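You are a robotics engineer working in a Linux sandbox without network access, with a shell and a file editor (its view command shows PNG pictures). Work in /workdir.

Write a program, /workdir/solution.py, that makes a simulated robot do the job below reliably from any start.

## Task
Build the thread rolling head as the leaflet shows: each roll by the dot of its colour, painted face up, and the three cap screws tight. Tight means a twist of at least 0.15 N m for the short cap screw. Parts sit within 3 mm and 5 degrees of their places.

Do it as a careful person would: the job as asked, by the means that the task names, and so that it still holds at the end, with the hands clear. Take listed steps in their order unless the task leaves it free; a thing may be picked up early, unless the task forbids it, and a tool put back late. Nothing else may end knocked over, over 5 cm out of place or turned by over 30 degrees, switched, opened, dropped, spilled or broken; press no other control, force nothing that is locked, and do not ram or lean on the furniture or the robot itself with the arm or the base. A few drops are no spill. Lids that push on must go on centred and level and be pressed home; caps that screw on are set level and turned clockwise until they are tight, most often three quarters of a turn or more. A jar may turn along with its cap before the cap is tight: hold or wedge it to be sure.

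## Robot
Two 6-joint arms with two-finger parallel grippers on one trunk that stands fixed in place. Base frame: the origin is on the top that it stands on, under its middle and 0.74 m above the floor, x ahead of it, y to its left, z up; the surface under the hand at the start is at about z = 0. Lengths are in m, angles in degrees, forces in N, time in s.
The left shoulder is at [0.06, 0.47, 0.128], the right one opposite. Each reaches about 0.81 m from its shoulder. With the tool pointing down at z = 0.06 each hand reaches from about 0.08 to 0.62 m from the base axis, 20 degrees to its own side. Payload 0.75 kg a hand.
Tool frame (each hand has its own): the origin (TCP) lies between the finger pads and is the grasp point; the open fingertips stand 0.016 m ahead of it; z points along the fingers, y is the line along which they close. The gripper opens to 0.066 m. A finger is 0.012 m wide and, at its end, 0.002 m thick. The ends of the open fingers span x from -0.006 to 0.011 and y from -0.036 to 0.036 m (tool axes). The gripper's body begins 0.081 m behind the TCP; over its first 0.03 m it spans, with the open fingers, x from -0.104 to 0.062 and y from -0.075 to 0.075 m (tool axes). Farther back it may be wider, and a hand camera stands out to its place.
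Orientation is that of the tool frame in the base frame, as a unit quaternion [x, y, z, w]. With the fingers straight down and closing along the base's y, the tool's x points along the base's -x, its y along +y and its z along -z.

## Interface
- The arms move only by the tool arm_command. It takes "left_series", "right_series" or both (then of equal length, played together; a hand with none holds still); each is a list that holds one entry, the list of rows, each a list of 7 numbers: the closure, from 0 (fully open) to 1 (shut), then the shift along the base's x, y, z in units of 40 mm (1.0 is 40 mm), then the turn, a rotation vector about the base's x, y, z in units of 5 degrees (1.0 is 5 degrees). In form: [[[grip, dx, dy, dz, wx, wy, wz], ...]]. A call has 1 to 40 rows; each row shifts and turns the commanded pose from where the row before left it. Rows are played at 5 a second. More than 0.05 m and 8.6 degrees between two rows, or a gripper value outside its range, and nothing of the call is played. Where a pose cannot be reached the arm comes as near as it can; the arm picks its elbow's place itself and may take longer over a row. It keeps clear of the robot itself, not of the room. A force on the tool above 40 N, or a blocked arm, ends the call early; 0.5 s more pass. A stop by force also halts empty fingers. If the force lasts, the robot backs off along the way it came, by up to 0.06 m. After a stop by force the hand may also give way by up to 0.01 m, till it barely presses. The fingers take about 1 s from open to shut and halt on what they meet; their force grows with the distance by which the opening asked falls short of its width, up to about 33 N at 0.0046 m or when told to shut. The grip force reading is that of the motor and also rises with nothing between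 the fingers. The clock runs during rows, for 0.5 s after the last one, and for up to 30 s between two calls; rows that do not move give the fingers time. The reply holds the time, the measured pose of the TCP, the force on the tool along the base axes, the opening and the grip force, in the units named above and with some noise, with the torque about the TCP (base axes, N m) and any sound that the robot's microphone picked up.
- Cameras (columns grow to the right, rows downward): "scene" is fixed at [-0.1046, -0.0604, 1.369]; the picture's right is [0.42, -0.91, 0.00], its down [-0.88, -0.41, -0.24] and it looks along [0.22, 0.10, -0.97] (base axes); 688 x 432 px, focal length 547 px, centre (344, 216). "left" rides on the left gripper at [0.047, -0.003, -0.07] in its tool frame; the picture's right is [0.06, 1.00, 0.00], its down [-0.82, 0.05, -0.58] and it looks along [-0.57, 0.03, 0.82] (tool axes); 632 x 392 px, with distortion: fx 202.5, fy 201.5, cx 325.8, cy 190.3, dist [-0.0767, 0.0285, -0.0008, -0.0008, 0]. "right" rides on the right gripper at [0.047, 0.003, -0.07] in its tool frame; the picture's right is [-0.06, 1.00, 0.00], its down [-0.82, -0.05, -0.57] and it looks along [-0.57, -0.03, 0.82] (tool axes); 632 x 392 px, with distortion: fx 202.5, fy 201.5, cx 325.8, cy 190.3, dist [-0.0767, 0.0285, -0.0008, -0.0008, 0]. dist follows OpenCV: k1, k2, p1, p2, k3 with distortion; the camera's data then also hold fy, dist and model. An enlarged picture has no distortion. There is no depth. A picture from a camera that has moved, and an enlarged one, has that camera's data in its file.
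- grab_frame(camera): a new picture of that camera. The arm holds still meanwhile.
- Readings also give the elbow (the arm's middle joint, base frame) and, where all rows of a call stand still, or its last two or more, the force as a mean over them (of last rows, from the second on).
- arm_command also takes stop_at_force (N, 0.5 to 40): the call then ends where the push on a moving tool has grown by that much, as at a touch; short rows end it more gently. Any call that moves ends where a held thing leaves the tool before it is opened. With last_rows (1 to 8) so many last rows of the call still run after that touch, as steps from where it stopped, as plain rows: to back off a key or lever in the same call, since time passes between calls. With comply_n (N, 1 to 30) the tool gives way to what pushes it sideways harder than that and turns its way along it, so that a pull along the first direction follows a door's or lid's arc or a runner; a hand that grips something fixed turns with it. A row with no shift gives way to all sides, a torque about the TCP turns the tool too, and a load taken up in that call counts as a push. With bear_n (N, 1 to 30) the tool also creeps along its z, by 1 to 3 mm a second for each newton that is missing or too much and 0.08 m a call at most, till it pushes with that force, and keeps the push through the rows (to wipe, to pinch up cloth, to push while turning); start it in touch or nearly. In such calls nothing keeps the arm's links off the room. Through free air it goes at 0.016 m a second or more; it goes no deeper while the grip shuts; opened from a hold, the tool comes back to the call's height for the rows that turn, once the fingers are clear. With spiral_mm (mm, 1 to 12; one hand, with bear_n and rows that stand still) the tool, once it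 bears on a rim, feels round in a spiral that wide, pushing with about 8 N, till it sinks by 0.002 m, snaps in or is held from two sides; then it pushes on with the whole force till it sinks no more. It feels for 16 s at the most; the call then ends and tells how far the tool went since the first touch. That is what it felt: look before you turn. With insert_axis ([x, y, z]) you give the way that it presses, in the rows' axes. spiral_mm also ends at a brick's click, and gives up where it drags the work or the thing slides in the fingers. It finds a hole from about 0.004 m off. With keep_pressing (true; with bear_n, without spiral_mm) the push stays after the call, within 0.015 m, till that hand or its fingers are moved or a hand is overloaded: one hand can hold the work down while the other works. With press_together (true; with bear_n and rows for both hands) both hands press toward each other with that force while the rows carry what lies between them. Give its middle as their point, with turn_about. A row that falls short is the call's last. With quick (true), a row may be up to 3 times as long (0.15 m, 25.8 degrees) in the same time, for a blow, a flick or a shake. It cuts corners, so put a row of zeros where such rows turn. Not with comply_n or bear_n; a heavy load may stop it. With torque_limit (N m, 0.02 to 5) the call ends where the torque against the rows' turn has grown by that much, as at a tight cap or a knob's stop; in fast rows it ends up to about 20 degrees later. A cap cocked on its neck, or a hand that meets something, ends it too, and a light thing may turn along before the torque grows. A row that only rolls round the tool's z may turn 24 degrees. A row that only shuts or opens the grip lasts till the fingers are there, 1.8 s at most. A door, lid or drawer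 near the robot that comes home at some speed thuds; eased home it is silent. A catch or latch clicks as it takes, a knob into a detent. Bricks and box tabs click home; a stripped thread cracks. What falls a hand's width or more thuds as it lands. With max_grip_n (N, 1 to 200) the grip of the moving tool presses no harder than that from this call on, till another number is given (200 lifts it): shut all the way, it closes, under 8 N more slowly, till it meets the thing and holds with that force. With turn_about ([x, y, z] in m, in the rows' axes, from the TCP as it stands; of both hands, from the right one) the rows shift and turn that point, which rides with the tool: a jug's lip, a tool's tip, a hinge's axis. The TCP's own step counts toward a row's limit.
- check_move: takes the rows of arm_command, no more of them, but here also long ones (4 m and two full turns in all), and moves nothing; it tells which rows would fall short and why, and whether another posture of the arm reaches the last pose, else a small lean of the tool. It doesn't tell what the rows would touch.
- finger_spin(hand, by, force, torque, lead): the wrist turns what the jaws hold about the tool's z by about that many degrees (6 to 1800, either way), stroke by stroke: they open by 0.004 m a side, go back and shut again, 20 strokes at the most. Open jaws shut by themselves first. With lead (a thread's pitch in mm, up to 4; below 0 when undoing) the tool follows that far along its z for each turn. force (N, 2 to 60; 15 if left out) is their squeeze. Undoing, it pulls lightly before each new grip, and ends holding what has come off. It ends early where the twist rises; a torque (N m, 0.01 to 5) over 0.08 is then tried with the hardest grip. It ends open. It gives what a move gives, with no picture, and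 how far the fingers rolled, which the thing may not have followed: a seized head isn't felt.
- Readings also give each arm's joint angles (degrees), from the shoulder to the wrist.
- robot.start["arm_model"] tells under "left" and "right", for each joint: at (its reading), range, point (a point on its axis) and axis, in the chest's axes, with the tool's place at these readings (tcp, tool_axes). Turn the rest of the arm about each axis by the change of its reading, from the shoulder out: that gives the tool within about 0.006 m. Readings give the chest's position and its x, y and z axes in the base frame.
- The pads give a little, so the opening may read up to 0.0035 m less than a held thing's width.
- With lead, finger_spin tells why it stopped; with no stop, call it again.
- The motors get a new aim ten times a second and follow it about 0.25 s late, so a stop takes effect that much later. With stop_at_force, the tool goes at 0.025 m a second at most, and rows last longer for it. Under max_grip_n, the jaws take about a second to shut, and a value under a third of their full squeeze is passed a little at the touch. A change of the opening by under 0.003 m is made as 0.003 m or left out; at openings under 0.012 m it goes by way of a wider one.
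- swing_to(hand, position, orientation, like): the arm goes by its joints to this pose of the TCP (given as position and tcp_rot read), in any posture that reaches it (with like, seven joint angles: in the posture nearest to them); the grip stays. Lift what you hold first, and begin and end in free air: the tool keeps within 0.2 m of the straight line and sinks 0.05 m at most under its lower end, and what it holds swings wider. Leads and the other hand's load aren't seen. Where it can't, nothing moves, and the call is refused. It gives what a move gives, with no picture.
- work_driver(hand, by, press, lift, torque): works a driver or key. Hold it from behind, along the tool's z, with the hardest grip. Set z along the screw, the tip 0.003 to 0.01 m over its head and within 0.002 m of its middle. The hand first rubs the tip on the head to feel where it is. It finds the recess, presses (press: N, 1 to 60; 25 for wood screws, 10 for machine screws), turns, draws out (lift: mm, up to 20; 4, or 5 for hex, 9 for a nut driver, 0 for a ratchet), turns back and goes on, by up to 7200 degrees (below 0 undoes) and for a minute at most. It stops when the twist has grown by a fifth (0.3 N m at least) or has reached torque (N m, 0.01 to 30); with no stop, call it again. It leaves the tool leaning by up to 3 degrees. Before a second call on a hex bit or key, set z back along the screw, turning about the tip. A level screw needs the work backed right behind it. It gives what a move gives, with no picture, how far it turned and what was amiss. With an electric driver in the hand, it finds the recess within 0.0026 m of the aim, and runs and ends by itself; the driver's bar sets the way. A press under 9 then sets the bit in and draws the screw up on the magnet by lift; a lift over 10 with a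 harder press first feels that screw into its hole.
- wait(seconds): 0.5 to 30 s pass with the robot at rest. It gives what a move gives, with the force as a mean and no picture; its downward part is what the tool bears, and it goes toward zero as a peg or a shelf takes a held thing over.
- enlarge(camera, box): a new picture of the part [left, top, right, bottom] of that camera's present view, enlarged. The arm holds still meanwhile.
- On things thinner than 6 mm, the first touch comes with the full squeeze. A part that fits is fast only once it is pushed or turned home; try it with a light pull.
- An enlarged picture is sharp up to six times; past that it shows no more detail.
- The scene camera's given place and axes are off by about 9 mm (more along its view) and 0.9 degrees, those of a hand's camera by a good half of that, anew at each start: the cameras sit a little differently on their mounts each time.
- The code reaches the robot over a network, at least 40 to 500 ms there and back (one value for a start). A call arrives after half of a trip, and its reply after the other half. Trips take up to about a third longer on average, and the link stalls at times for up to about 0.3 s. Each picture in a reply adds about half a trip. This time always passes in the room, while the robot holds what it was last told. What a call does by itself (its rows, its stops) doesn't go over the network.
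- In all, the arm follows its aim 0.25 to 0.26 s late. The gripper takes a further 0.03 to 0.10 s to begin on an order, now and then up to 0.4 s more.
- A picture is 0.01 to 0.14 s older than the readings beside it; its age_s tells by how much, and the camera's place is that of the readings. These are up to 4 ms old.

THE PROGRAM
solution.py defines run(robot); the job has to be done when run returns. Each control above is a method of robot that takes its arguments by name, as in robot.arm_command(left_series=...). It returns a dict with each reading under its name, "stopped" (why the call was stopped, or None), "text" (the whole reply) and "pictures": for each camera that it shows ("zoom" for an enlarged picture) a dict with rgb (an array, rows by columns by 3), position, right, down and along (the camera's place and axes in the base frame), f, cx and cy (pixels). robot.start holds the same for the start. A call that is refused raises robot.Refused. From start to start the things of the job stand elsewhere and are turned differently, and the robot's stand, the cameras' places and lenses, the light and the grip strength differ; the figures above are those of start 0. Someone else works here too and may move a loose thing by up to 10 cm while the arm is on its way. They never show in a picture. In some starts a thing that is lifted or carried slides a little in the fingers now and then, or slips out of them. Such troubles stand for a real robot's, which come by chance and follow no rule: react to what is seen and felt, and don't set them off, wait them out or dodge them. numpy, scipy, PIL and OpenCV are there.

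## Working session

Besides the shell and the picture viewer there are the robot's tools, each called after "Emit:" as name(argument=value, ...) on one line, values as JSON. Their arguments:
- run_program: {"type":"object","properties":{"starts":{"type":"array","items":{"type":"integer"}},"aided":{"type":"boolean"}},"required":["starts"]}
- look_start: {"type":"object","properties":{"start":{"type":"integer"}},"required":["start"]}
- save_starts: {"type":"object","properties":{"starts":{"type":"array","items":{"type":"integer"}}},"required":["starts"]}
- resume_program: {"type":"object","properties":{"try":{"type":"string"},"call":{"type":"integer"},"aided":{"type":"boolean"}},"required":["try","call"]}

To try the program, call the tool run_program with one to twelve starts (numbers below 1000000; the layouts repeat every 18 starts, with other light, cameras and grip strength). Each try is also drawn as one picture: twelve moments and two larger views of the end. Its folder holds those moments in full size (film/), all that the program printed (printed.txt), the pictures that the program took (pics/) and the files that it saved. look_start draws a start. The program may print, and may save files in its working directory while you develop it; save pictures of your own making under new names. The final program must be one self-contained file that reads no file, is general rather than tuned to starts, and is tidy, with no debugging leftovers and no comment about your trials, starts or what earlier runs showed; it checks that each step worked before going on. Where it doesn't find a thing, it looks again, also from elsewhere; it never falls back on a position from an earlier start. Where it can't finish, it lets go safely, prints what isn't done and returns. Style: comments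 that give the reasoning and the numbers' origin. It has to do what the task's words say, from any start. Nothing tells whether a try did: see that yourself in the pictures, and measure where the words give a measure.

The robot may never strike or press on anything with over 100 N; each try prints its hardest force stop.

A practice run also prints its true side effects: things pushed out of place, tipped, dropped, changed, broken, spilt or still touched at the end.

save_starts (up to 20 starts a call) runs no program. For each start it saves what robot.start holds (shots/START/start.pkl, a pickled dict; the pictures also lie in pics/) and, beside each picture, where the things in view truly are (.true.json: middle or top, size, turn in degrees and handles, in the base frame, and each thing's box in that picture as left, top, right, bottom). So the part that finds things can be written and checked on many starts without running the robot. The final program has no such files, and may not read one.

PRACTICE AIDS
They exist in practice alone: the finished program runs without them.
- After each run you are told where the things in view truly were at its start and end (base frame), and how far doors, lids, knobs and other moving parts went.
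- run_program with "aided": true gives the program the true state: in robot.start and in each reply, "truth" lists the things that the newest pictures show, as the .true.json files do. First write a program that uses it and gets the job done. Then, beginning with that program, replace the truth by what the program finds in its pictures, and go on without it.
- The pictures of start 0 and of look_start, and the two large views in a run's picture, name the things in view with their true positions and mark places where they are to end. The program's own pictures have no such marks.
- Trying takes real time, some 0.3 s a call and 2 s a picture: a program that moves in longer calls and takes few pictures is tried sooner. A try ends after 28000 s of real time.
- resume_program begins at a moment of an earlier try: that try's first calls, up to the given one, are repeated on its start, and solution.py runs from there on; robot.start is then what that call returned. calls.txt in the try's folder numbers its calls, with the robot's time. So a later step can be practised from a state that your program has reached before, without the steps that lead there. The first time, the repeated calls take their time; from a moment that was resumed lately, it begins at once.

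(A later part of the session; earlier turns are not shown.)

```bash
cd /workdir; cat src/p7*.py src/p8r*.py
```

```text
# ---------------------------------------------------------------- moving and looking

# The picture above the open fingers, in zooms that overlap by a block's length.
ZOOMS = [[left, 0, left + 340, 211] for left in (10, 150, 290)]


class Looking:
    """Both arms at the bench: how they get about, calibrate themselves and find the things."""

    def __init__(self, robot):
        self.robot = robot
        self.left, self.right = self.arms = Arm(robot, "left"), Arm(robot, "right")
        self.bench = Bench(self.arms)
        self.parked = set()
        self.mirages = []       # sightings that a close look did not bear out

    def go(self, arm, goal):
        """Bring a hand to a pose, with the other one out of the way. Empty fingers end as wide
        open as there is room for, since they then hide the least."""
        for other in self.arms:
            if other is not arm:
                self.park(other)
        self.parked.discard(arm)
        wide = arm.opening if arm.held else max(
            (FULL_OPENING, 50 * MM, 35 * MM, 20 * MM),
            key=lambda opening: min(self.bench.room(goal.p[None], goal.R[None], hand_points(opening))[0], 5 * MM))
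        if wide < arm.opening - 3 * MM:
            arm.set_opening(wide)
        arm.play(route(self.bench, arm, goal))
        if wide > arm.opening + 3 * MM:
            arm.set_opening(wide)

    def park(self, arm):
        if arm not in self.parked:
            arm.play(route(self.bench, arm, Pose((0.28, 1.05 * arm.shoulder[1], 0.27), pointing(0))))
            self.parked.add(arm)

    def gets_to(self, arm, view):
        """Go to a pose to look from; one that cannot be had is done without."""
        try:
            self.go(arm, view)
        except Trouble:
            return False
        return True

    def pictures_from(self, arm, pose):
        return [arm.shoot(box) for box in ZOOMS] if self.gets_to(arm, pose) else []

    def sweep(self, arm):
        """Pictures of the arm's side of the bench, in three strips that overlap."""
        y = 0.28 if arm is self.left else -0.17
        return [shot for x, lean in ((0.38, 12), (0.30, -2), (0.20, -7))
                for shot in self.pictures_from(arm, Pose((x, y, 0.33), pointing(0, lean * DEG)))]

    def closer_pictures(self):
        """Pictures of the bench piece by piece, from other sides than the sweep's."""
        for arm, ys in ((self.left, (0.08, 0.28, 0.48)), (self.right, (-0.02, -0.22, -0.42))):
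            for y, x in itertools.product(ys, (0.46, 0.29, 0.12)):
                q, far, tilt = views(self.bench, arm, np.array([x, y, 0]), (0.33, 0.42), (0, 12, 27))
                if len(q):
                    turned = np.abs(arm.tools(q)[1][:, 0, 0])
                    best = np.argmin(tilt + far + 0.3 * turned + 0.05 * length(q - arm.q))
                    yield self.pictures_from(arm, arm.true(q[best]))

    def close_ups(self, point, radius, count=3):
        """Close pictures of a place, each from another side. The arms move on only when the next
        one is asked for."""
        options = [(arm, arm.true(q), far / 0.2 + length(q - arm.q) / 5 + bool(arm.held)) for arm in self.arms
                   for q, far, _ in zip(*views(self.bench, arm, point, (0.19, 0.25, 0.33), (15, 30, 42)))]
        sides = np.array([(tool * arm.mount).p - point for arm, tool, _ in options])
        novelty = np.full(len(options), 70 * DEG)
        for _ in range(count if options else 0):
            best = np.argmin([cost + (arm in self.parked) for arm, _, cost in options] - 3 * novelty)
            novelty = np.minimum(novelty, angle_between(sides, sides[best]))
            arm, tool, _ = options[best]
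            if self.gets_to(arm, tool):
                yield arm.shoot_at(point, radius)

    def find_head(self, shots):
        """The best sighting of the head in the pictures, and the picture that gave it."""
        bench, shape = self.bench, self.bench.head_shape()
        rolls = [i for i, roll in enumerate(ROLLS) if (roll, i) in bench.mounted]
        found = []
        for shot in shots:
            unmoved = bench.head and best_of([fit(shot, shape, bench.head.pose, ON_BENCH, 3 * MM, 8 * MM)], 0.75, 0.25)
            found += [(head, shot) for head in unmoved or find_body(shot, shape, rolls)]
        return max(found, key=lambda pair: pair[0].quality, default=(None, None))

    def calibrate(self, arm, place):
        """Calibrate an arm on views of the body; returns the body's pose in the arm's own frame."""
        seen = []
        for pose in varied_views(self.bench, arm, place):
            if self.gets_to(arm, pose):
                head, shot = self.find_head([arm.shoot_at(place, 85 * MM)])
                if head:
                    seen.append((shot.q, shot.camera.inverse() * head.pose))
        if len(seen) >= 6:
            body, misfit = arm.calibrate(seen)
            self.robot.say('calibrated', arm.name, len(seen), misfit, arm.offset / DEG)  #DBG
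            if misfit < 2:
                return body
        raise Trouble(f"the {arm.name} arm's views of the body do not agree")

    def get_bearings(self):
        """Calibrate both arms; returns the sweeps that were taken for it."""
        for arm in self.arms:
            arm.offset, arm.base, arm.mount = np.zeros(6), Pose(), arm.read_mount
        shots = self.sweep(self.left)
        for pictures in itertools.chain([shots], self.closer_pictures()):
            head, first = self.find_head(pictures)
            if head:
                break
        else:
            raise Trouble("the body is nowhere to be seen")
        shots += self.sweep(self.right)
        self.robot.tag = 'cal'  #DBG
        for_right, for_left = (self.calibrate(arm, head.centre) for arm in (self.right, self.left))
        # From here on the body stands level on z = 0, where the left arm sees it.
        body = flat(*for_left.p[:2], 0, for_left.yaw)
        self.left.base, self.right.base = body * for_left.inverse(), body * for_right.inverse()
        # That holds for both arms only if it has stayed put since its first picture.
        then = first.arm.true(first.q) * first.arm.mount * first.camera.inverse() * head.pose
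        self.robot.say('body', body.p / MM, body.yaw / DEG, 'then', (then.p - body.p) / MM, wrap(then.yaw - body.yaw) / DEG, 'right base', (self.right.base(body.p) - body.p) / MM, rotvec(self.right.base.R) / DEG)  #DBG
        if length((then.p - body.p)[:2]) > 6 * MM or abs(wrap(then.yaw - body.yaw)) > 2.5 * DEG:
            raise Trouble("the body was moved during the calibration")
        self.bench.head = Thing(head.shape, body)
        for arm in self.arms:
            arm.calibrated = True
            self.robot.note('cal', arm.name, offset=arm.offset, mount=arm.mount, base=arm.base)  #DBG
        for shot in shots:
            shot.locate(shot.arm.true(shot.q))
        return shots

    def survey(self):
        """Find the head and the loose things anew; returns the pictures."""
        self.robot.tag = 'survey'  #DBG
        bench = self.bench
        shots = self.sweep(self.left) + self.sweep(self.right) if self.left.calibrated else self.get_bearings()
        self.robot.tag = 'survey'  #DBG
        for pictures in itertools.chain([shots], self.closer_pictures()):
            head, _ = self.find_head(pictures)
            if head:
                break
        else:
            raise Trouble("the head is nowhere to be seen")
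        bench.head = Thing(head.shape, levelled(head.pose, BODY_TOP * MM))
        bench.forget()
        self.take_in(shots)
        self.robot.say('survey: missing', [s.name for s in bench.missing()], 'head', bench.head.pose.p / MM, head.support, ' '.join(f'{t.shape.name}({t.centre[0]*1e3:.0f},{t.centre[1]*1e3:.0f})' for t in bench.things))  #DBG
        return shots

    def take_in(self, shots):
        """Note the things in some pictures. What is seen on the robot, the head, a block or the
        leaflet does not lie on the bench, so these come first."""
        bench = self.bench
        bench.things += [] if bench.all_of(LEAFLET) else find_leaflet(shots)

        def note(find, screens):
            for shot in shots:
                for thing in find(shot):
                    in_front = shot.sees(thing.centre[None], [solid for screen in screens for solid in screen.solids])[0]
                    if in_front and not any(map(thing.is_like, self.mirages)):
                        bench.note(thing)

        screens = bench.fixed + bench.all_of(LEAFLET)[:1] + [bench.head]
        note(find_blocks, screens)
        note(find_loose, screens + bench.blocks())
        note(lambda shot: [thing for block in bench.blocks() for thing in find_standing(shot, block)], [])


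# ---------------------------------------------------------------- putting things right

class Recovering(Handling):
    """Gets clear after a trouble, and finds out anew where everything is."""

    def __init__(self, robot):
        super().__init__(robot)
        self.hunches = []       # sightings of dropped parts, each with the camera's place
        self.followed = []      # those that have been looked into

    def back_off(self, arm):
        """Open fingers that hold nothing loose, and lift the hand slowly out of the work."""
        arm.read(self.robot.wait(seconds=1))
        arm.feel_load()
        if not arm.held and arm.opening > 2 * MM:
            arm.set_opening(arm.opening + TO_LET_GO)
        for up in np.arange(OVER_HEAD - arm.pose(PINCH)[2], 0, -10 * MM):
            if arm.reaches(arm.pose.shifted(up * EZ)):
                return arm.ease_to(arm.pose.shifted(up * EZ), step=8 * MM, touching=True)

    def get_clear(self, and_park=False):
        """Bring both hands out of the work and empty them, as far as that can be done."""
        for arm in self.arms:
            for action in (self.back_off, self.put_aside) + (self.park,) * and_park:
                try:
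                    if arm.held or action != self.put_aside:
                        action(arm)
                except (Trouble, self.robot.Refused) as trouble:
                    print(f"Trouble: {trouble}")
                    self.robot.say('TROUBLE in get_clear', trouble)  #DBG

    def take_stock(self):
        """Find the head and all the parts, from more places as long as something is missing."""
        bench = self.bench
        shots = self.survey()
        if self.handled:
            self.review_head()
        self.hunches, self.followed = [], []
        self.look_for_fallen(shots)
        self.follow_hunches()
        for ledge in bench.ledges():
            for shot in self.while_fallen(self.close_ups(ledge.mean(0), 90 * MM, count=4)):
                self.robot.tag = 'ledge'  #DBG
                self.take_in([shot])
                self.look_for_fallen([shot], ledge)
            self.follow_hunches(ledge)
        more = self.closer_pictures()
        while bench.missing() and (pictures := next(more, None)) is not None:
            shots += pictures
            self.take_in(pictures if bench.all_of(LEAFLET) else shots)
            self.look_for_fallen(pictures)
            self.follow_hunches()
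            self.robot.say('closer: missing', [s.name for s in bench.missing()])  #DBG
        if bench.missing() and self.mirages:        # one of these may have been real after all
            self.mirages = []
            self.take_in(shots)

    def fallen(self):
        """The kinds of parts of which one is missing that may have slipped out of a hand."""
        return [shape for shape in self.bench.missing() if shape in self.handled]

    def while_fallen(self, shots):
        """Takes these pictures only as long as such a part is missing."""
        while self.fallen() and (shot := next(shots, None)):
            yield shot

    def look_for_fallen(self, shots, ledge=None):
        """Search pictures for dropped parts, on the bench and on a ledge. From one side, edges and
        shadows can look like a part; so it is a hunch till a picture from elsewhere bears it out
        and, for a roll, shows which end is which."""
        bench = self.bench
        for shot in shots:
            for shape in self.fallen():
                solids = bench.solids()
                found = find_fallen(shot, shape, solids)
                if ledge is not None:
                    found += find_resting(shot, shape, ledge, ON_LEDGE, solids)
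                    found += [thing for block in bench.all_of(SPINDLE_BLOCK) * (shape is SPINDLE) for hole in block.shape.holes
                              for thing in find_leaning(shot, shape, block.pose * hole, block.solids)]
                for eye, hunch in self.hunches:
                    if hunch.shape is shape and length(eye - shot.camera.p) > 40 * MM:
                        again = [fit(shot, shape, t.pose, AGAIN, solids=solids) for t in (hunch, hunch.flipped())]
                        for thing in filter(hunch.is_like, found + best_of(again, 0.55, 0.4)):
                            for sighting in (hunch, thing):
                                if sighting.sure:
                                    bench.note(sighting)
                            self.robot.say('fallen', shape.name, thing.centre / MM, thing.pose.axis, hunch.support, thing.support, hunch.sure, thing.sure)  #DBG
                self.hunches += [(shot.camera.p, thing) for thing in found]
                for thing in found: self.robot.say('  hunch', shape.name, thing.centre / MM, thing.pose.axis, thing.support)  #DBG

    def follow_hunches(self, ledge=None):
        """Take close pictures of the best few places at which one picture showed a dropped part."""
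        for _ in range(3):
            fresh = [thing for _, thing in self.hunches if thing.shape in self.fallen()
                     and not any(map(thing.is_like, self.bench.things + self.followed))]
            if not fresh:
                return
            best = max(fresh, key=lambda thing: thing.quality)
            self.followed.append(best)
            self.robot.tag = 'hunch'  #DBG
            for shot in self.while_fallen(self.close_ups(best.centre, 70 * MM, count=5)):
                self.look_for_fallen([shot], ledge)

    def push_free(self, shape):
        """Push a part that the fingers cannot take where it lies; returns whether there was a way."""
        options = [(cost, arm, thing, start, shift) for arm in self.arms for thing in self.bench.all_of(shape)
                   for cost, start, shift in pushes(self.bench, arm, thing) if cost < np.inf]
        if not options:
            return False
        _, arm, thing, start, shift = min(options, key=lambda option: option[0])
        self.robot.tag = 'push'; self.robot.say('push', shape.name, arm.name, _, thing.centre / MM, shift / MM, start.axis)  #DBG
        self.go(arm, start.shifted(RISE * EZ))
        start = start.shifted((self.look_at(arm, thing).centre - thing.centre) * (1, 1, 0))
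        self.handled.add(shape)
        self.come_down(arm, start, FORK)
        arm.ease_to(start.shifted(shift), PINCH, 4 * MM, touching=True)
        arm.ease_to(start.shifted(0.9 * shift + 30 * MM * EZ), PINCH, touching=True)
        return True

    def review_head(self):
        """If the parts of the present step do not add up, see which of them sit on the head: one
        may have dropped into its place, or have been drawn out of it again."""
        bench = self.bench
        keys = bench.step()
        if any(bench.count(shape) != PARTS.count(shape) for shape, _ in keys):
            for key in keys:
                if key not in bench.mounted:
                    bench.mount(key, unscrewed(key))
            self.doubtful = list(dict.fromkeys(self.doubtful + keys))
        if self.doubtful:
            self.confirm()
```

```bash
cd /workdir; cat src/p8_*.py src/p8t*.py m_job.py
```

```text
# ---------------------------------------------------------------- taking and placing parts

# How far a thing may stray from where it is expected: along, then about x, y and z.
STANDING = (5 * MM, 5 * MM, 1 * MM, 1 * DEG, 1 * DEG, 10 * DEG)
HEAD = (5 * MM, 5 * MM, 1.5 * MM, 0.2 * DEG, 0.2 * DEG, 5 * DEG)
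IN_HAND = (1.5 * MM, 0.2 * MM, 1 * MM, 0.3 * DEG, 1.5 * DEG, 1.5 * DEG)     # the jaws fix its y
PLAY = (2 * MM, 2 * MM, 0.3 * MM, 0.2 * DEG, 0.2 * DEG, 3 * DEG)            # the plate on its spindles
ON_HEAD = (1 * MM, 1 * MM, 4 * MM, 1.5 * DEG, 1.5 * DEG, 3 * DEG)
COCKED = (1 * MM, 1 * MM, 4 * MM, 8 * DEG, 8 * DEG, 3 * DEG)
# The share of its outline that a part on the head must show. A roll's grey flank is lost there.
SEATED_SUPPORT = {SPINDLE: 0.55, RING: 0.7, PLATE: 0.55, SCREW: 0.65, **dict.fromkeys(ROLLS, 0.4)}

# Heights above its seat at which a part can catch on its way down: the hole's rim, the spindle's
# top and shoulder, or the plate's top and the post's.
SPINDLE_TOP = BODY_TOP - JOURNAL + SPINDLE_LENGTH
CATCHES = {SPINDLE: [JOURNAL], RING: [SPINDLE_TOP - BODY_TOP, SPINDLE_TOP - JOURNAL - BODY_TOP],
           PLATE: [SPINDLE_TOP - POST_TOP], SCREW: [SHANK, SHANK - PLATE_TOP]}
CATCHES.update({roll: [height - RING_HEIGHT for height in CATCHES[RING]] for roll in ROLLS})
OVER_HEAD = 0.125       # fingertips at this height are clear of the finished head


class Handling(Looking):
    """Takes parts and leaves them, with a look before and after each move."""

    def __init__(self, robot):
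        super().__init__(robot)
        self.handled = set()    # the kinds of parts that the fingers have been at
        self.doubtful = []      # keys of parts that count as on the head, but have to be seen there

    def look_at(self, arm, thing):
        """A close look at a loose part; returns it as it truly lies."""
        shot = arm.shoot_at(thing.corners, 12 * MM)
        solids = self.bench.solids_near(thing)
        fits = [fit(shot, thing.shape, thing.pose, STANDING, 3 * MM, search, solids) for search in (0, 10 * MM)]
        self.robot.say('  look', thing.shape.name, np.ravel([(f.support * 100, f.seen * 100) for f in fits]).astype(int), (fits[0].centre - thing.centre) / MM, angle_between(fits[0].pose.axis, thing.pose.axis) / DEG)  #DBG
        if thing.shape is SPINDLE and thing.centre[2] < 10 * MM:
            fits = find_lying_spindles(shot, solids, np.arctan2(*thing.pose.axis[1::-1]))
            self.robot.say('  lying', [(f.centre - thing.centre) / MM for f in fits])  #DBG
        elif not best_of(fits, 0.7, 0.25):
            fits += find_leaning(shot, thing.shape, thing.pose, solids)
            self.robot.say('  leaning?', [(f.support, angle_between(f.pose.axis, thing.pose.axis) / DEG, (f.centre - thing.centre) / MM) for f in fits[2:]])  #DBG
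        for seen in best_of(fits, 0.6, 0.25):
            self.bench.swap(thing, seen)
            return seen
        self.mirages.append(thing)
        arm.shunned.append(arm.q)       # it may only be hard to see from here
        raise Trouble(f"the {thing.shape.name} is not where it was")

    def picture_of_head(self, arm):
        return arm.shoot_at(self.bench.head.pose(rim(50 * MM, 50 * MM)), 8 * MM)

    def look_at_head(self, shot, sigma=HEAD):
        """Bring the head's pose up to date from a picture, if that shows enough of it, and the
        plate's pose on it."""
        bench, head = self.bench, self.bench.head
        seen, there = fit(shot, head.shape, head.pose, sigma, 2.5 * MM), True
        if seen.seen > 0.08:
            if seen.support < 0.7:
                seen = fit(shot, head.shape, head.pose, HEAD, 2.5 * MM, 10 * MM)
            self.robot.say('  head', seen.support, seen.seen, (seen.pose.p - head.pose.p) / MM, rotvec(seen.pose.R @ head.pose.R.T) / DEG)  #DBG
            # A flat view can wash out most of its edges; a few will do if they are where they were.
            there = seen.support >= (0.3 if length(seen.centre - head.centre) < 2.5 * MM else 0.6)
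            if there:
                bench.head = Thing(head.shape, levelled(seen.pose, POST_TOP * MM))
        # The plate hides most of the body, but it vouches for it if it is seen in its place.
        if not (THE_PLATE in bench.mounted and self.finds_seated(shot, THE_PLATE, PLAY) or there):
            raise Trouble("the head is not where it was")

    def finds_seated(self, shot, key, sigma=ON_HEAD):
        """Whether a picture shows a part that is counted as on the head truly in its place: within
        the task's 3 mm and 5 degrees. The plate's play and a screw's height are noted."""
        bench, shape, head = self.bench, key[0], self.bench.head.pose
        others = BODY.solids + [solid for k, part in bench.mounted.items() if k != key for solid in part.solids]
        # A screw may stand cocked till its thread has caught; the fingers right it as they turn it.
        loose = shape is SCREW and bench.height(key) > THREAD / 2
        seen = fit(shot, shape, head * bench.mounted[key].pose, COCKED if loose else sigma, 3 * MM,
                   solids=[solid.at(head) for solid in others])
        found = head.inverse() * seen.pose
        off = found(shape.middle) - seat(*key)(shape.middle)
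        self.robot.say('  seated' if sigma is ON_HEAD else '  play', shape.name, key[1], seen.support, seen.seen, off / MM, rotvec(found.R) / DEG)  #DBG
        if (seen.support < SEATED_SUPPORT[shape] or seen.seen < 0.1
                or angle_between(found.axis, EZ) > (25 if loose else 5) * DEG or length(off[:2]) > (4 if loose else 3) * MM
                or not -3 * MM < off[2] < (THREAD + 6 * MM if shape is SCREW else 3 * MM)):
            return False
        if shape is PLATE:
            bench.mount(key, flat(*levelled(found, PLATE_TOP * MM).p[:2], POST_TOP * MM, found.yaw))
        elif shape is SCREW and abs(off[2] - bench.height(key)) > 3.5 * MM:     # else its turns tell more
            bench.mount(key, seat(*key).shifted(off[2] * EZ))
        return True

    def confirm(self, first=()):
        """Look at the doubtful parts on the head, from several sides if need be, and strike off
        those that are not seen there; returns whether all were. first are pictures at hand."""
        for shot in itertools.chain(first, self.close_ups(self.bench.head.pose(50 * MM * EZ), 60 * MM)):
            self.look_at_head(shot)
            self.doubtful = [key for key in self.doubtful if not self.finds_seated(shot, key)]
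            if not self.doubtful:
                return True
        while self.doubtful:
            self.bench.mount(self.doubtful.pop())
        return False

    def inspect(self, arm, key):
        """From the hand's place over a part on the head, check that the part is seated."""
        self.doubtful = [key]
        self.go(arm, arm.pose.shifted((OVER_HEAD - arm.pose(PINCH)[2]) * EZ))
        if not self.confirm([self.picture_of_head(arm)]):
            raise Trouble(f"the {key[0].name} is not seated on the head")

    def look_at_load(self, arm):
        """Bring the load's pose in the hand up to date, as it may have slid; returns whether the
        picture told it."""
        held = arm.held
        arm.feel_load()
        if not arm.held:
            raise Trouble(f"the {held.shape.name} has slipped out of the fingers")
        shot = arm.shoot_at(arm.pose(held.pose(held.shape.corners)), 6 * MM)
        start, loose = shot.tool * held.pose, np.multiply(IN_HAND, (3, 1, 4, 1, 4, 2))
        for shape in [held.shape] + [RING_CONTOUR] * (held.shape is RING):
            seen = fit(shot, shape, start, IN_HAND, 2 * MM, in_hand=True)
            if seen.support < 0.8:
                slid = fit(shot, shape, start, loose, 4 * MM, 9 * MM, in_hand=True)
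                slid = fit(shot, shape, slid.pose, IN_HAND, 2 * MM, in_hand=True)
                self.robot.say('  slid?', seen.support, slid.support, (slid.pose.p - seen.pose.p) @ shot.tool.R / MM)  #DBG
                seen = slid if slid.support > seen.support + 0.05 else seen
            if seen.support >= 0.6:
                break
        new = shot.tool.inverse() * seen.pose
        self.robot.say('  load', seen.support, seen.seen, 'grip', (new(held.shape.grip) - held.pose(held.shape.grip)) / MM, 'foot', (new.p - held.pose.p) / MM, rotvec(new.R @ held.pose.R.T) / DEG)  #DBG
        if seen.support >= 0.5:
            arm.held = Thing(held.shape, new)
        return seen.support >= 0.5

    def take(self, arm, thing, hold):
        """Take up a loose part; hold is the tool's pose in the part's frame. Returns False if a
        close look shows that this has to be planned anew."""
        shape = thing.shape
        self.go(arm, (thing.pose * hold).shifted(RISE * EZ))
        expected, thing = thing, self.look_at(arm, thing)
        grasp = thing.pose * hold
        if (self.bench.room(grasp.p[None], grasp.R[None], hand_points(shape.width + TO_TAKE))[0] < -1.5 * MM
                or not arm.reaches(grasp) or angle_between(thing.pose.axis, expected.pose.axis) > 10 * DEG):
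            return False
        self.handled.add(shape)
        self.come_down(arm, grasp, shape.width + TO_TAKE)
        arm.set_opening(0)
        self.robot.say('  shut', arm.opening / MM, arm.reply[arm.name + '_finger_force'], (grasp.inverse() * arm.pose).p / MM)  #DBG
        if not shape.width - SQUEEZE < arm.opening < shape.width + 1.5 * MM:
            self.let_go(arm, shape)
            raise Trouble(f"the fingers missed the {shape.name}")
        # The jaws have centred it between them and set it parallel to their faces.
        pose = arm.pose.inverse() * thing.pose
        R = about(EX, np.arctan(pose.axis[1] / pose.axis[2]) if abs(pose.axis[2]) > 0.3 else 0) @ pose.R
        arm.held = Thing(shape, Pose(pose(shape.grip) * (1, 0, 1) - R @ shape.grip, R))
        self.bench.swap(thing)
        arm.ease_to(arm.pose.shifted(30 * MM * EZ), step=8 * MM, touching=True)
        return True

    def come_down(self, arm, grasp, opening):
        """From above a pose, lower the fingers to it, only that wide open."""
        arm.set_opening(opening)
        above = grasp.shifted(18 * MM * EZ)         # the fingertips are still clear of any part
        arm.ease_to(above, PINCH, 15 * MM)
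        arm.trim(above, PINCH, 1.2 * MM)
        arm.ease_to(grasp.shifted(6 * MM * EZ), PINCH, 8 * MM)
        arm.settle(grasp, PINCH, 2.5 * MM, 2.5 * MM)
        self.robot.say('    down', arm.off_by(grasp, PINCH) / MM, arm.q / DEG)  #DBG

    def let_go(self, arm, shape, up=35 * MM, wider=TO_LET_GO):
        """Open a little and draw the fingers straight up."""
        arm.held = None
        arm.set_opening(shape.width + wider)
        arm.ease_to(arm.pose.shifted(up * EZ), PINCH, 10 * MM, touching=True)

    def lower(self, arm, pose, height):
        """Lower the load gently to that height over a pose; returns how far from it it stays."""
        hold, foot = arm.held.pose.inverse(), arm.held.pose.p
        arm.ease_to(pose.shifted(height * EZ) * hold, foot, 4 * MM, touching=True)
        self.robot.say('  lower to', height / MM, arm.off_by(pose * hold, foot) / MM, arm.force, arm.opening / MM)  #DBG
        return arm.off_by(pose * hold, foot)

    def lead_in(self, arm, key, local):
        """From above the head, lead the load down to a pose in the body's frame; returns how far
        short of it the load stops."""
        bench, shape = self.bench, key[0]
        catches, rest = np.multiply(CATCHES[shape], MM), THREAD * (shape is SCREW)

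        def target(catch):
            """A screw has to find the hole of the plate first, which has some play on the body."""
            if shape is SCREW and catch == catches[0]:
                hole = bench.mounted[THE_PLATE].pose(np.r_[POSTS[key[1]], 0] * MM)
                return bench.head.pose * local.shifted((hole - local.p) * (1, 1, 0))
            return bench.head.pose * local

        def tool(height):
            return target(catches[0]).shifted((catches[0] + height) * EZ) * arm.held.pose.inverse()

        arm.ease_to(tool(14 * MM), arm.held.pose.p)
        self.look_at_head(self.picture_of_head(arm), np.multiply(HEAD, 0.1))
        arm.ease_to(tool(6 * MM), arm.held.pose.p, 5 * MM)
        arm.trim(tool(6 * MM), arm.held.pose.p, 0.5 * MM)
        for catch in catches:
            if length(target(catch).p - target(catches[0]).p) > 1 * MM:     # push the plate into line
                self.lower(arm, target(catch), catch + 3 * MM)
            depth = min(6 * MM, catch - rest + 2 * MM)
            if self.lower(arm, target(catch), catch - depth)[2] > catch - 2 * MM and catch - depth > rest:
                return catch - rest
        off = self.lower(arm, target(0), rest - 3 * MM)
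        return max(off[2] - rest, length(off[:2]))

    def way_on(self, arm, key):
        """How the load is best put on: the cost, its seated pose in the body's frame, and the
        tool's pose above that."""
        bench, shape, hold = self.bench, key[0], arm.held.pose.inverse()
        cost, pose = placing(bench, arm, shape, hold, bench.head.pose * unscrewed(key), graze=2 * MM)
        pose = pose.shifted(-THREAD * (shape is SCREW) * EZ)
        return cost, bench.head.pose.inverse() * pose, pose.shifted((CATCHES[shape][0] + 35) * MM * EZ) * hold

    def put_on(self, arm, key):
        """Put the load on the head, let go and check that it is seated."""
        bench, shape = self.bench, key[0]
        # An arm may be 3 mm off its readings, so what stops a little short time after time is home.
        for allowed in np.array([2.5, 3.5, 4.5, 5.5]) * MM:
            self.go(arm, vantage(bench, arm, self.way_on(arm, key)[2]))
            if not self.look_at_load(arm):
                raise Trouble(f"the {shape.name} is not in the fingers as it was taken")
            self.look_at_head(self.picture_of_head(arm))
            cost, local, above = self.way_on(arm, key)
            if cost == np.inf:
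                raise Trouble(f"the {shape.name} cannot be put on as it is held")
            self.go(arm, above)
            if self.lead_in(arm, key, local) < allowed:
                bench.mount(key, unscrewed(key))
                self.doubtful = [key]
                self.let_go(arm, shape, max(CATCHES[shape][0], 25) * MM)
                return self.inspect(arm, key)
            self.robot.say('CAUGHT', shape.name)  #DBG
            arm.ease_to(arm.pose.shifted((above.p[2] - arm.pose.p[2]) * EZ), step=6 * MM, touching=True)
        raise Trouble(f"the {shape.name} catches on its way down")

    def set_down(self, arm, target):
        """Leave the load on the bench at a target."""
        shape = arm.held.shape
        cost, pose = placing(self.bench, arm, shape, arm.held.pose.inverse(), target, graze=2 * MM)
        if cost == np.inf:
            raise Trouble(f"the {shape.name} cannot be set down as it is held")
        self.go(arm, pose.shifted(30 * MM * EZ) * arm.held.pose.inverse())
        self.look_at_load(arm)
        arm.ease_to(pose.shifted(6 * MM * EZ) * arm.held.pose.inverse(), arm.held.pose.p)
        self.lower(arm, pose, -2 * MM)
        centre = arm.pose(arm.held.centre)
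        self.bench.things.append(Thing(shape, pose.shifted((centre - pose(shape.middle)) * (1, 1, 0))))
        self.let_go(arm, shape, wider=(3 if shape is SPINDLE else 1) * TO_LET_GO)   # a touch would topple it

    def put_aside(self, arm):
        """Set the load down at a free place nearby, upright or lying, as the hold allows. If the
        fingertips reach past it, it is let go that much higher."""
        shape, hold = arm.held.shape, arm.held.pose.inverse()
        spots = sorted(self.bench.free_places(shape), key=lambda spot: length(spot - arm.pose.p))[:60:4]
        self.robot.say('put aside', shape.name)  #DBG
        for up in (0, 4 * MM, 8 * MM):
            poses = [pose.shifted(up * EZ) for spot in spots for pose in upright_at(shape, spot) + lying_at(shape, spot)]
            cost = [placing(self.bench, arm, shape, hold, pose, graze=2 * MM)[0] for pose in poses]
            if min(cost, default=np.inf) < np.inf:
                return self.set_down(arm, poses[np.argmin(cost)])
        raise Trouble(f"there is no place for the {shape.name}")


# ---------------------------------------------------------------- turning screws

PITCH = 1.25 * MM               # of an M8 thread
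TURNING_GRIP = 27.5 * MM * EZ   # on a screw; the fingertips then stay 4.5 mm clear of the plate
NEARLY_HOME = 0.6 * MM          # a screw's height is reckoned from its turns, to about half of this
TIGHT = 0.15                    # N m, from the task
NOTCH = 6 * DEG                 # on its seat a screw's twist grows by about 0.08 N m in this much


class Turning:
    """Fingers that turn a screw by the wrist's last joint; a roll is a reading of that joint. They
    start open round its head, with the tool at the pose upright."""

    def __init__(self, bench, arm, key, upright):
        self.bench, self.arm, self.key, self.upright = bench, arm, key, upright
        self.first, self.last = arm.roll_room()
        self.roll = self.middle = arm.solve(upright.p, upright.R)[5]
        self.depth = 0.0        # how much lower than TURNING_GRIP the fingers hold

    def stance(self, roll, height):
        """The hand turns about its pinch, or else the head would work out of the fingers."""
        R = self.upright.R @ about(EZ, roll - self.middle)
        return Pose((self.bench.head.pose * seat(*self.key))(TURNING_GRIP + height * EZ) - R @ PINCH, R)

    def grip(self, roll, deep=False):
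        """Take a new grip at that roll. A deep one is safe from slipping off the head, but may
        miss its flats and give little twist."""
        arm = self.arm
        pose = self.stance(roll, self.bench.height(self.key) - deep * MM)
        arm.set_opening(SCREW.width + TO_TAKE)
        if abs(roll - self.roll) > 5 * NOTCH:       # open fingers that swing round would brush the boss
            arm.ease_to(arm.pose.shifted(12 * MM * EZ), PINCH, 8 * MM)
            arm.roll_to(roll)
            arm.ease_to(pose.shifted(9 * MM * EZ), PINCH)
            arm.trim(pose, PINCH, 1.2 * MM)
        else:
            arm.roll_to(roll)
        arm.settle(pose, PINCH, (2.5 if deep else 1.3) * MM, 1.8 * MM)
        arm.set_opening(0)
        if not SCREW.width - SQUEEZE < arm.opening < SCREW.width + 1.5 * MM:
            raise Trouble("the fingers missed the screw")
        # From here the hand must not rise, or it would lift a screw that has not yet caught.
        self.roll, self.depth = roll, 2 * deep * MM - min(arm.off_by(pose, PINCH)[2], 0)

    def turn_by(self, angle, pause=0):
        """Turn the screw, following its thread down."""
        height = self.bench.height(self.key)
        angles = np.linspace(0, angle, int(angle / (8 * DEG)) + 2)[1:]
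        heights = np.maximum(height - angles / (2 * np.pi) * PITCH, 0)
        path = self.arm.through([self.stance(self.roll + a, h - self.depth) for a, h in zip(angles, heights)])
        self.bench.mount(self.key, seat(*self.key).shifted(heights[-1] * EZ))
        self.roll += angle
        self.arm.play(path, touching=True, pause=pause)

    def run_down(self):
        """Turn the screw in long strokes till it is nearly home."""
        while (angle := (self.bench.height(self.key) - NEARLY_HOME) / PITCH * 2 * np.pi) > NOTCH:
            self.grip(self.first, deep=True)
            self.turn_by(min(angle, self.last - self.first))
            self.arm.robot.say('  stroke', self.bench.height(self.key) / MM, self.arm.opening / MM, self.arm.torque[2] * 100, self.arm.off_by(self.stance(self.roll, self.bench.height(self.key)), PINCH) / MM)  #DBG

    def pull(self):
        """Turn on notch by notch till the head resists so much that it prises the fingers apart or
        aside; going on from there would throw it out of them. Returns the most twist felt, as a
        list of one, or an empty list if the wrist comes to its end first."""
        arm = self.arm
        least, twist, start = arm.opening, 0.0, arm.pose(PINCH)
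        felt = []  #DBG
        while self.roll + NOTCH < self.last:
            self.turn_by(NOTCH, pause=2)
            least, twist = min(least, arm.opening), max(twist, arm.torque[2])
            felt.append(round(arm.torque[2] * 100))  #DBG
            if arm.opening > least + 0.55 * MM or length((arm.pose(PINCH) - start)[:2]) > 2.5 * MM:
                arm.robot.say('  pull', len(felt), felt[-6:], (arm.opening - least) / MM, (arm.pose(PINCH) - start) / MM, arm.reply[arm.name + '_finger_force'], [(round(t['centre'][2] * 1e3), t['yaw']) for t in arm.robot.truth or [] if 'cap screw' in t['name'] and length(np.array(t['centre'][:2]) - arm.pose.p[:2]) < .02])  #DBG
                return [twist]
        return []

    def draw_tight(self):
        """Pull till the twist has surely passed the mark. Its reading scatters by 0.03 N m, and a
        weak grip gives little more than is asked for; but each pull draws the screw a little
        tighter. So the less they pass the mark by, the more pulls are made. Returns their median."""
        twists = []
        for _ in range(14):
            # A new grip three notches back meets the head as it did before the twist rose, and
            # so does one half a turn farther back.
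            back = max(self.roll - 3 * NOTCH, self.first)
            self.grip(back if back < self.last - 10 * NOTCH else back - np.pi)
            twists += self.pull()
            if len(twists) > 1 and sum(max(twist - TIGHT, 0) for twist in twists) > 0.25:
                break
        if not twists or np.median(twists) < TIGHT:
            raise Trouble("the screw does not get tight")
        return np.median(twists)


def run(robot):
    Job(robot).build()
```

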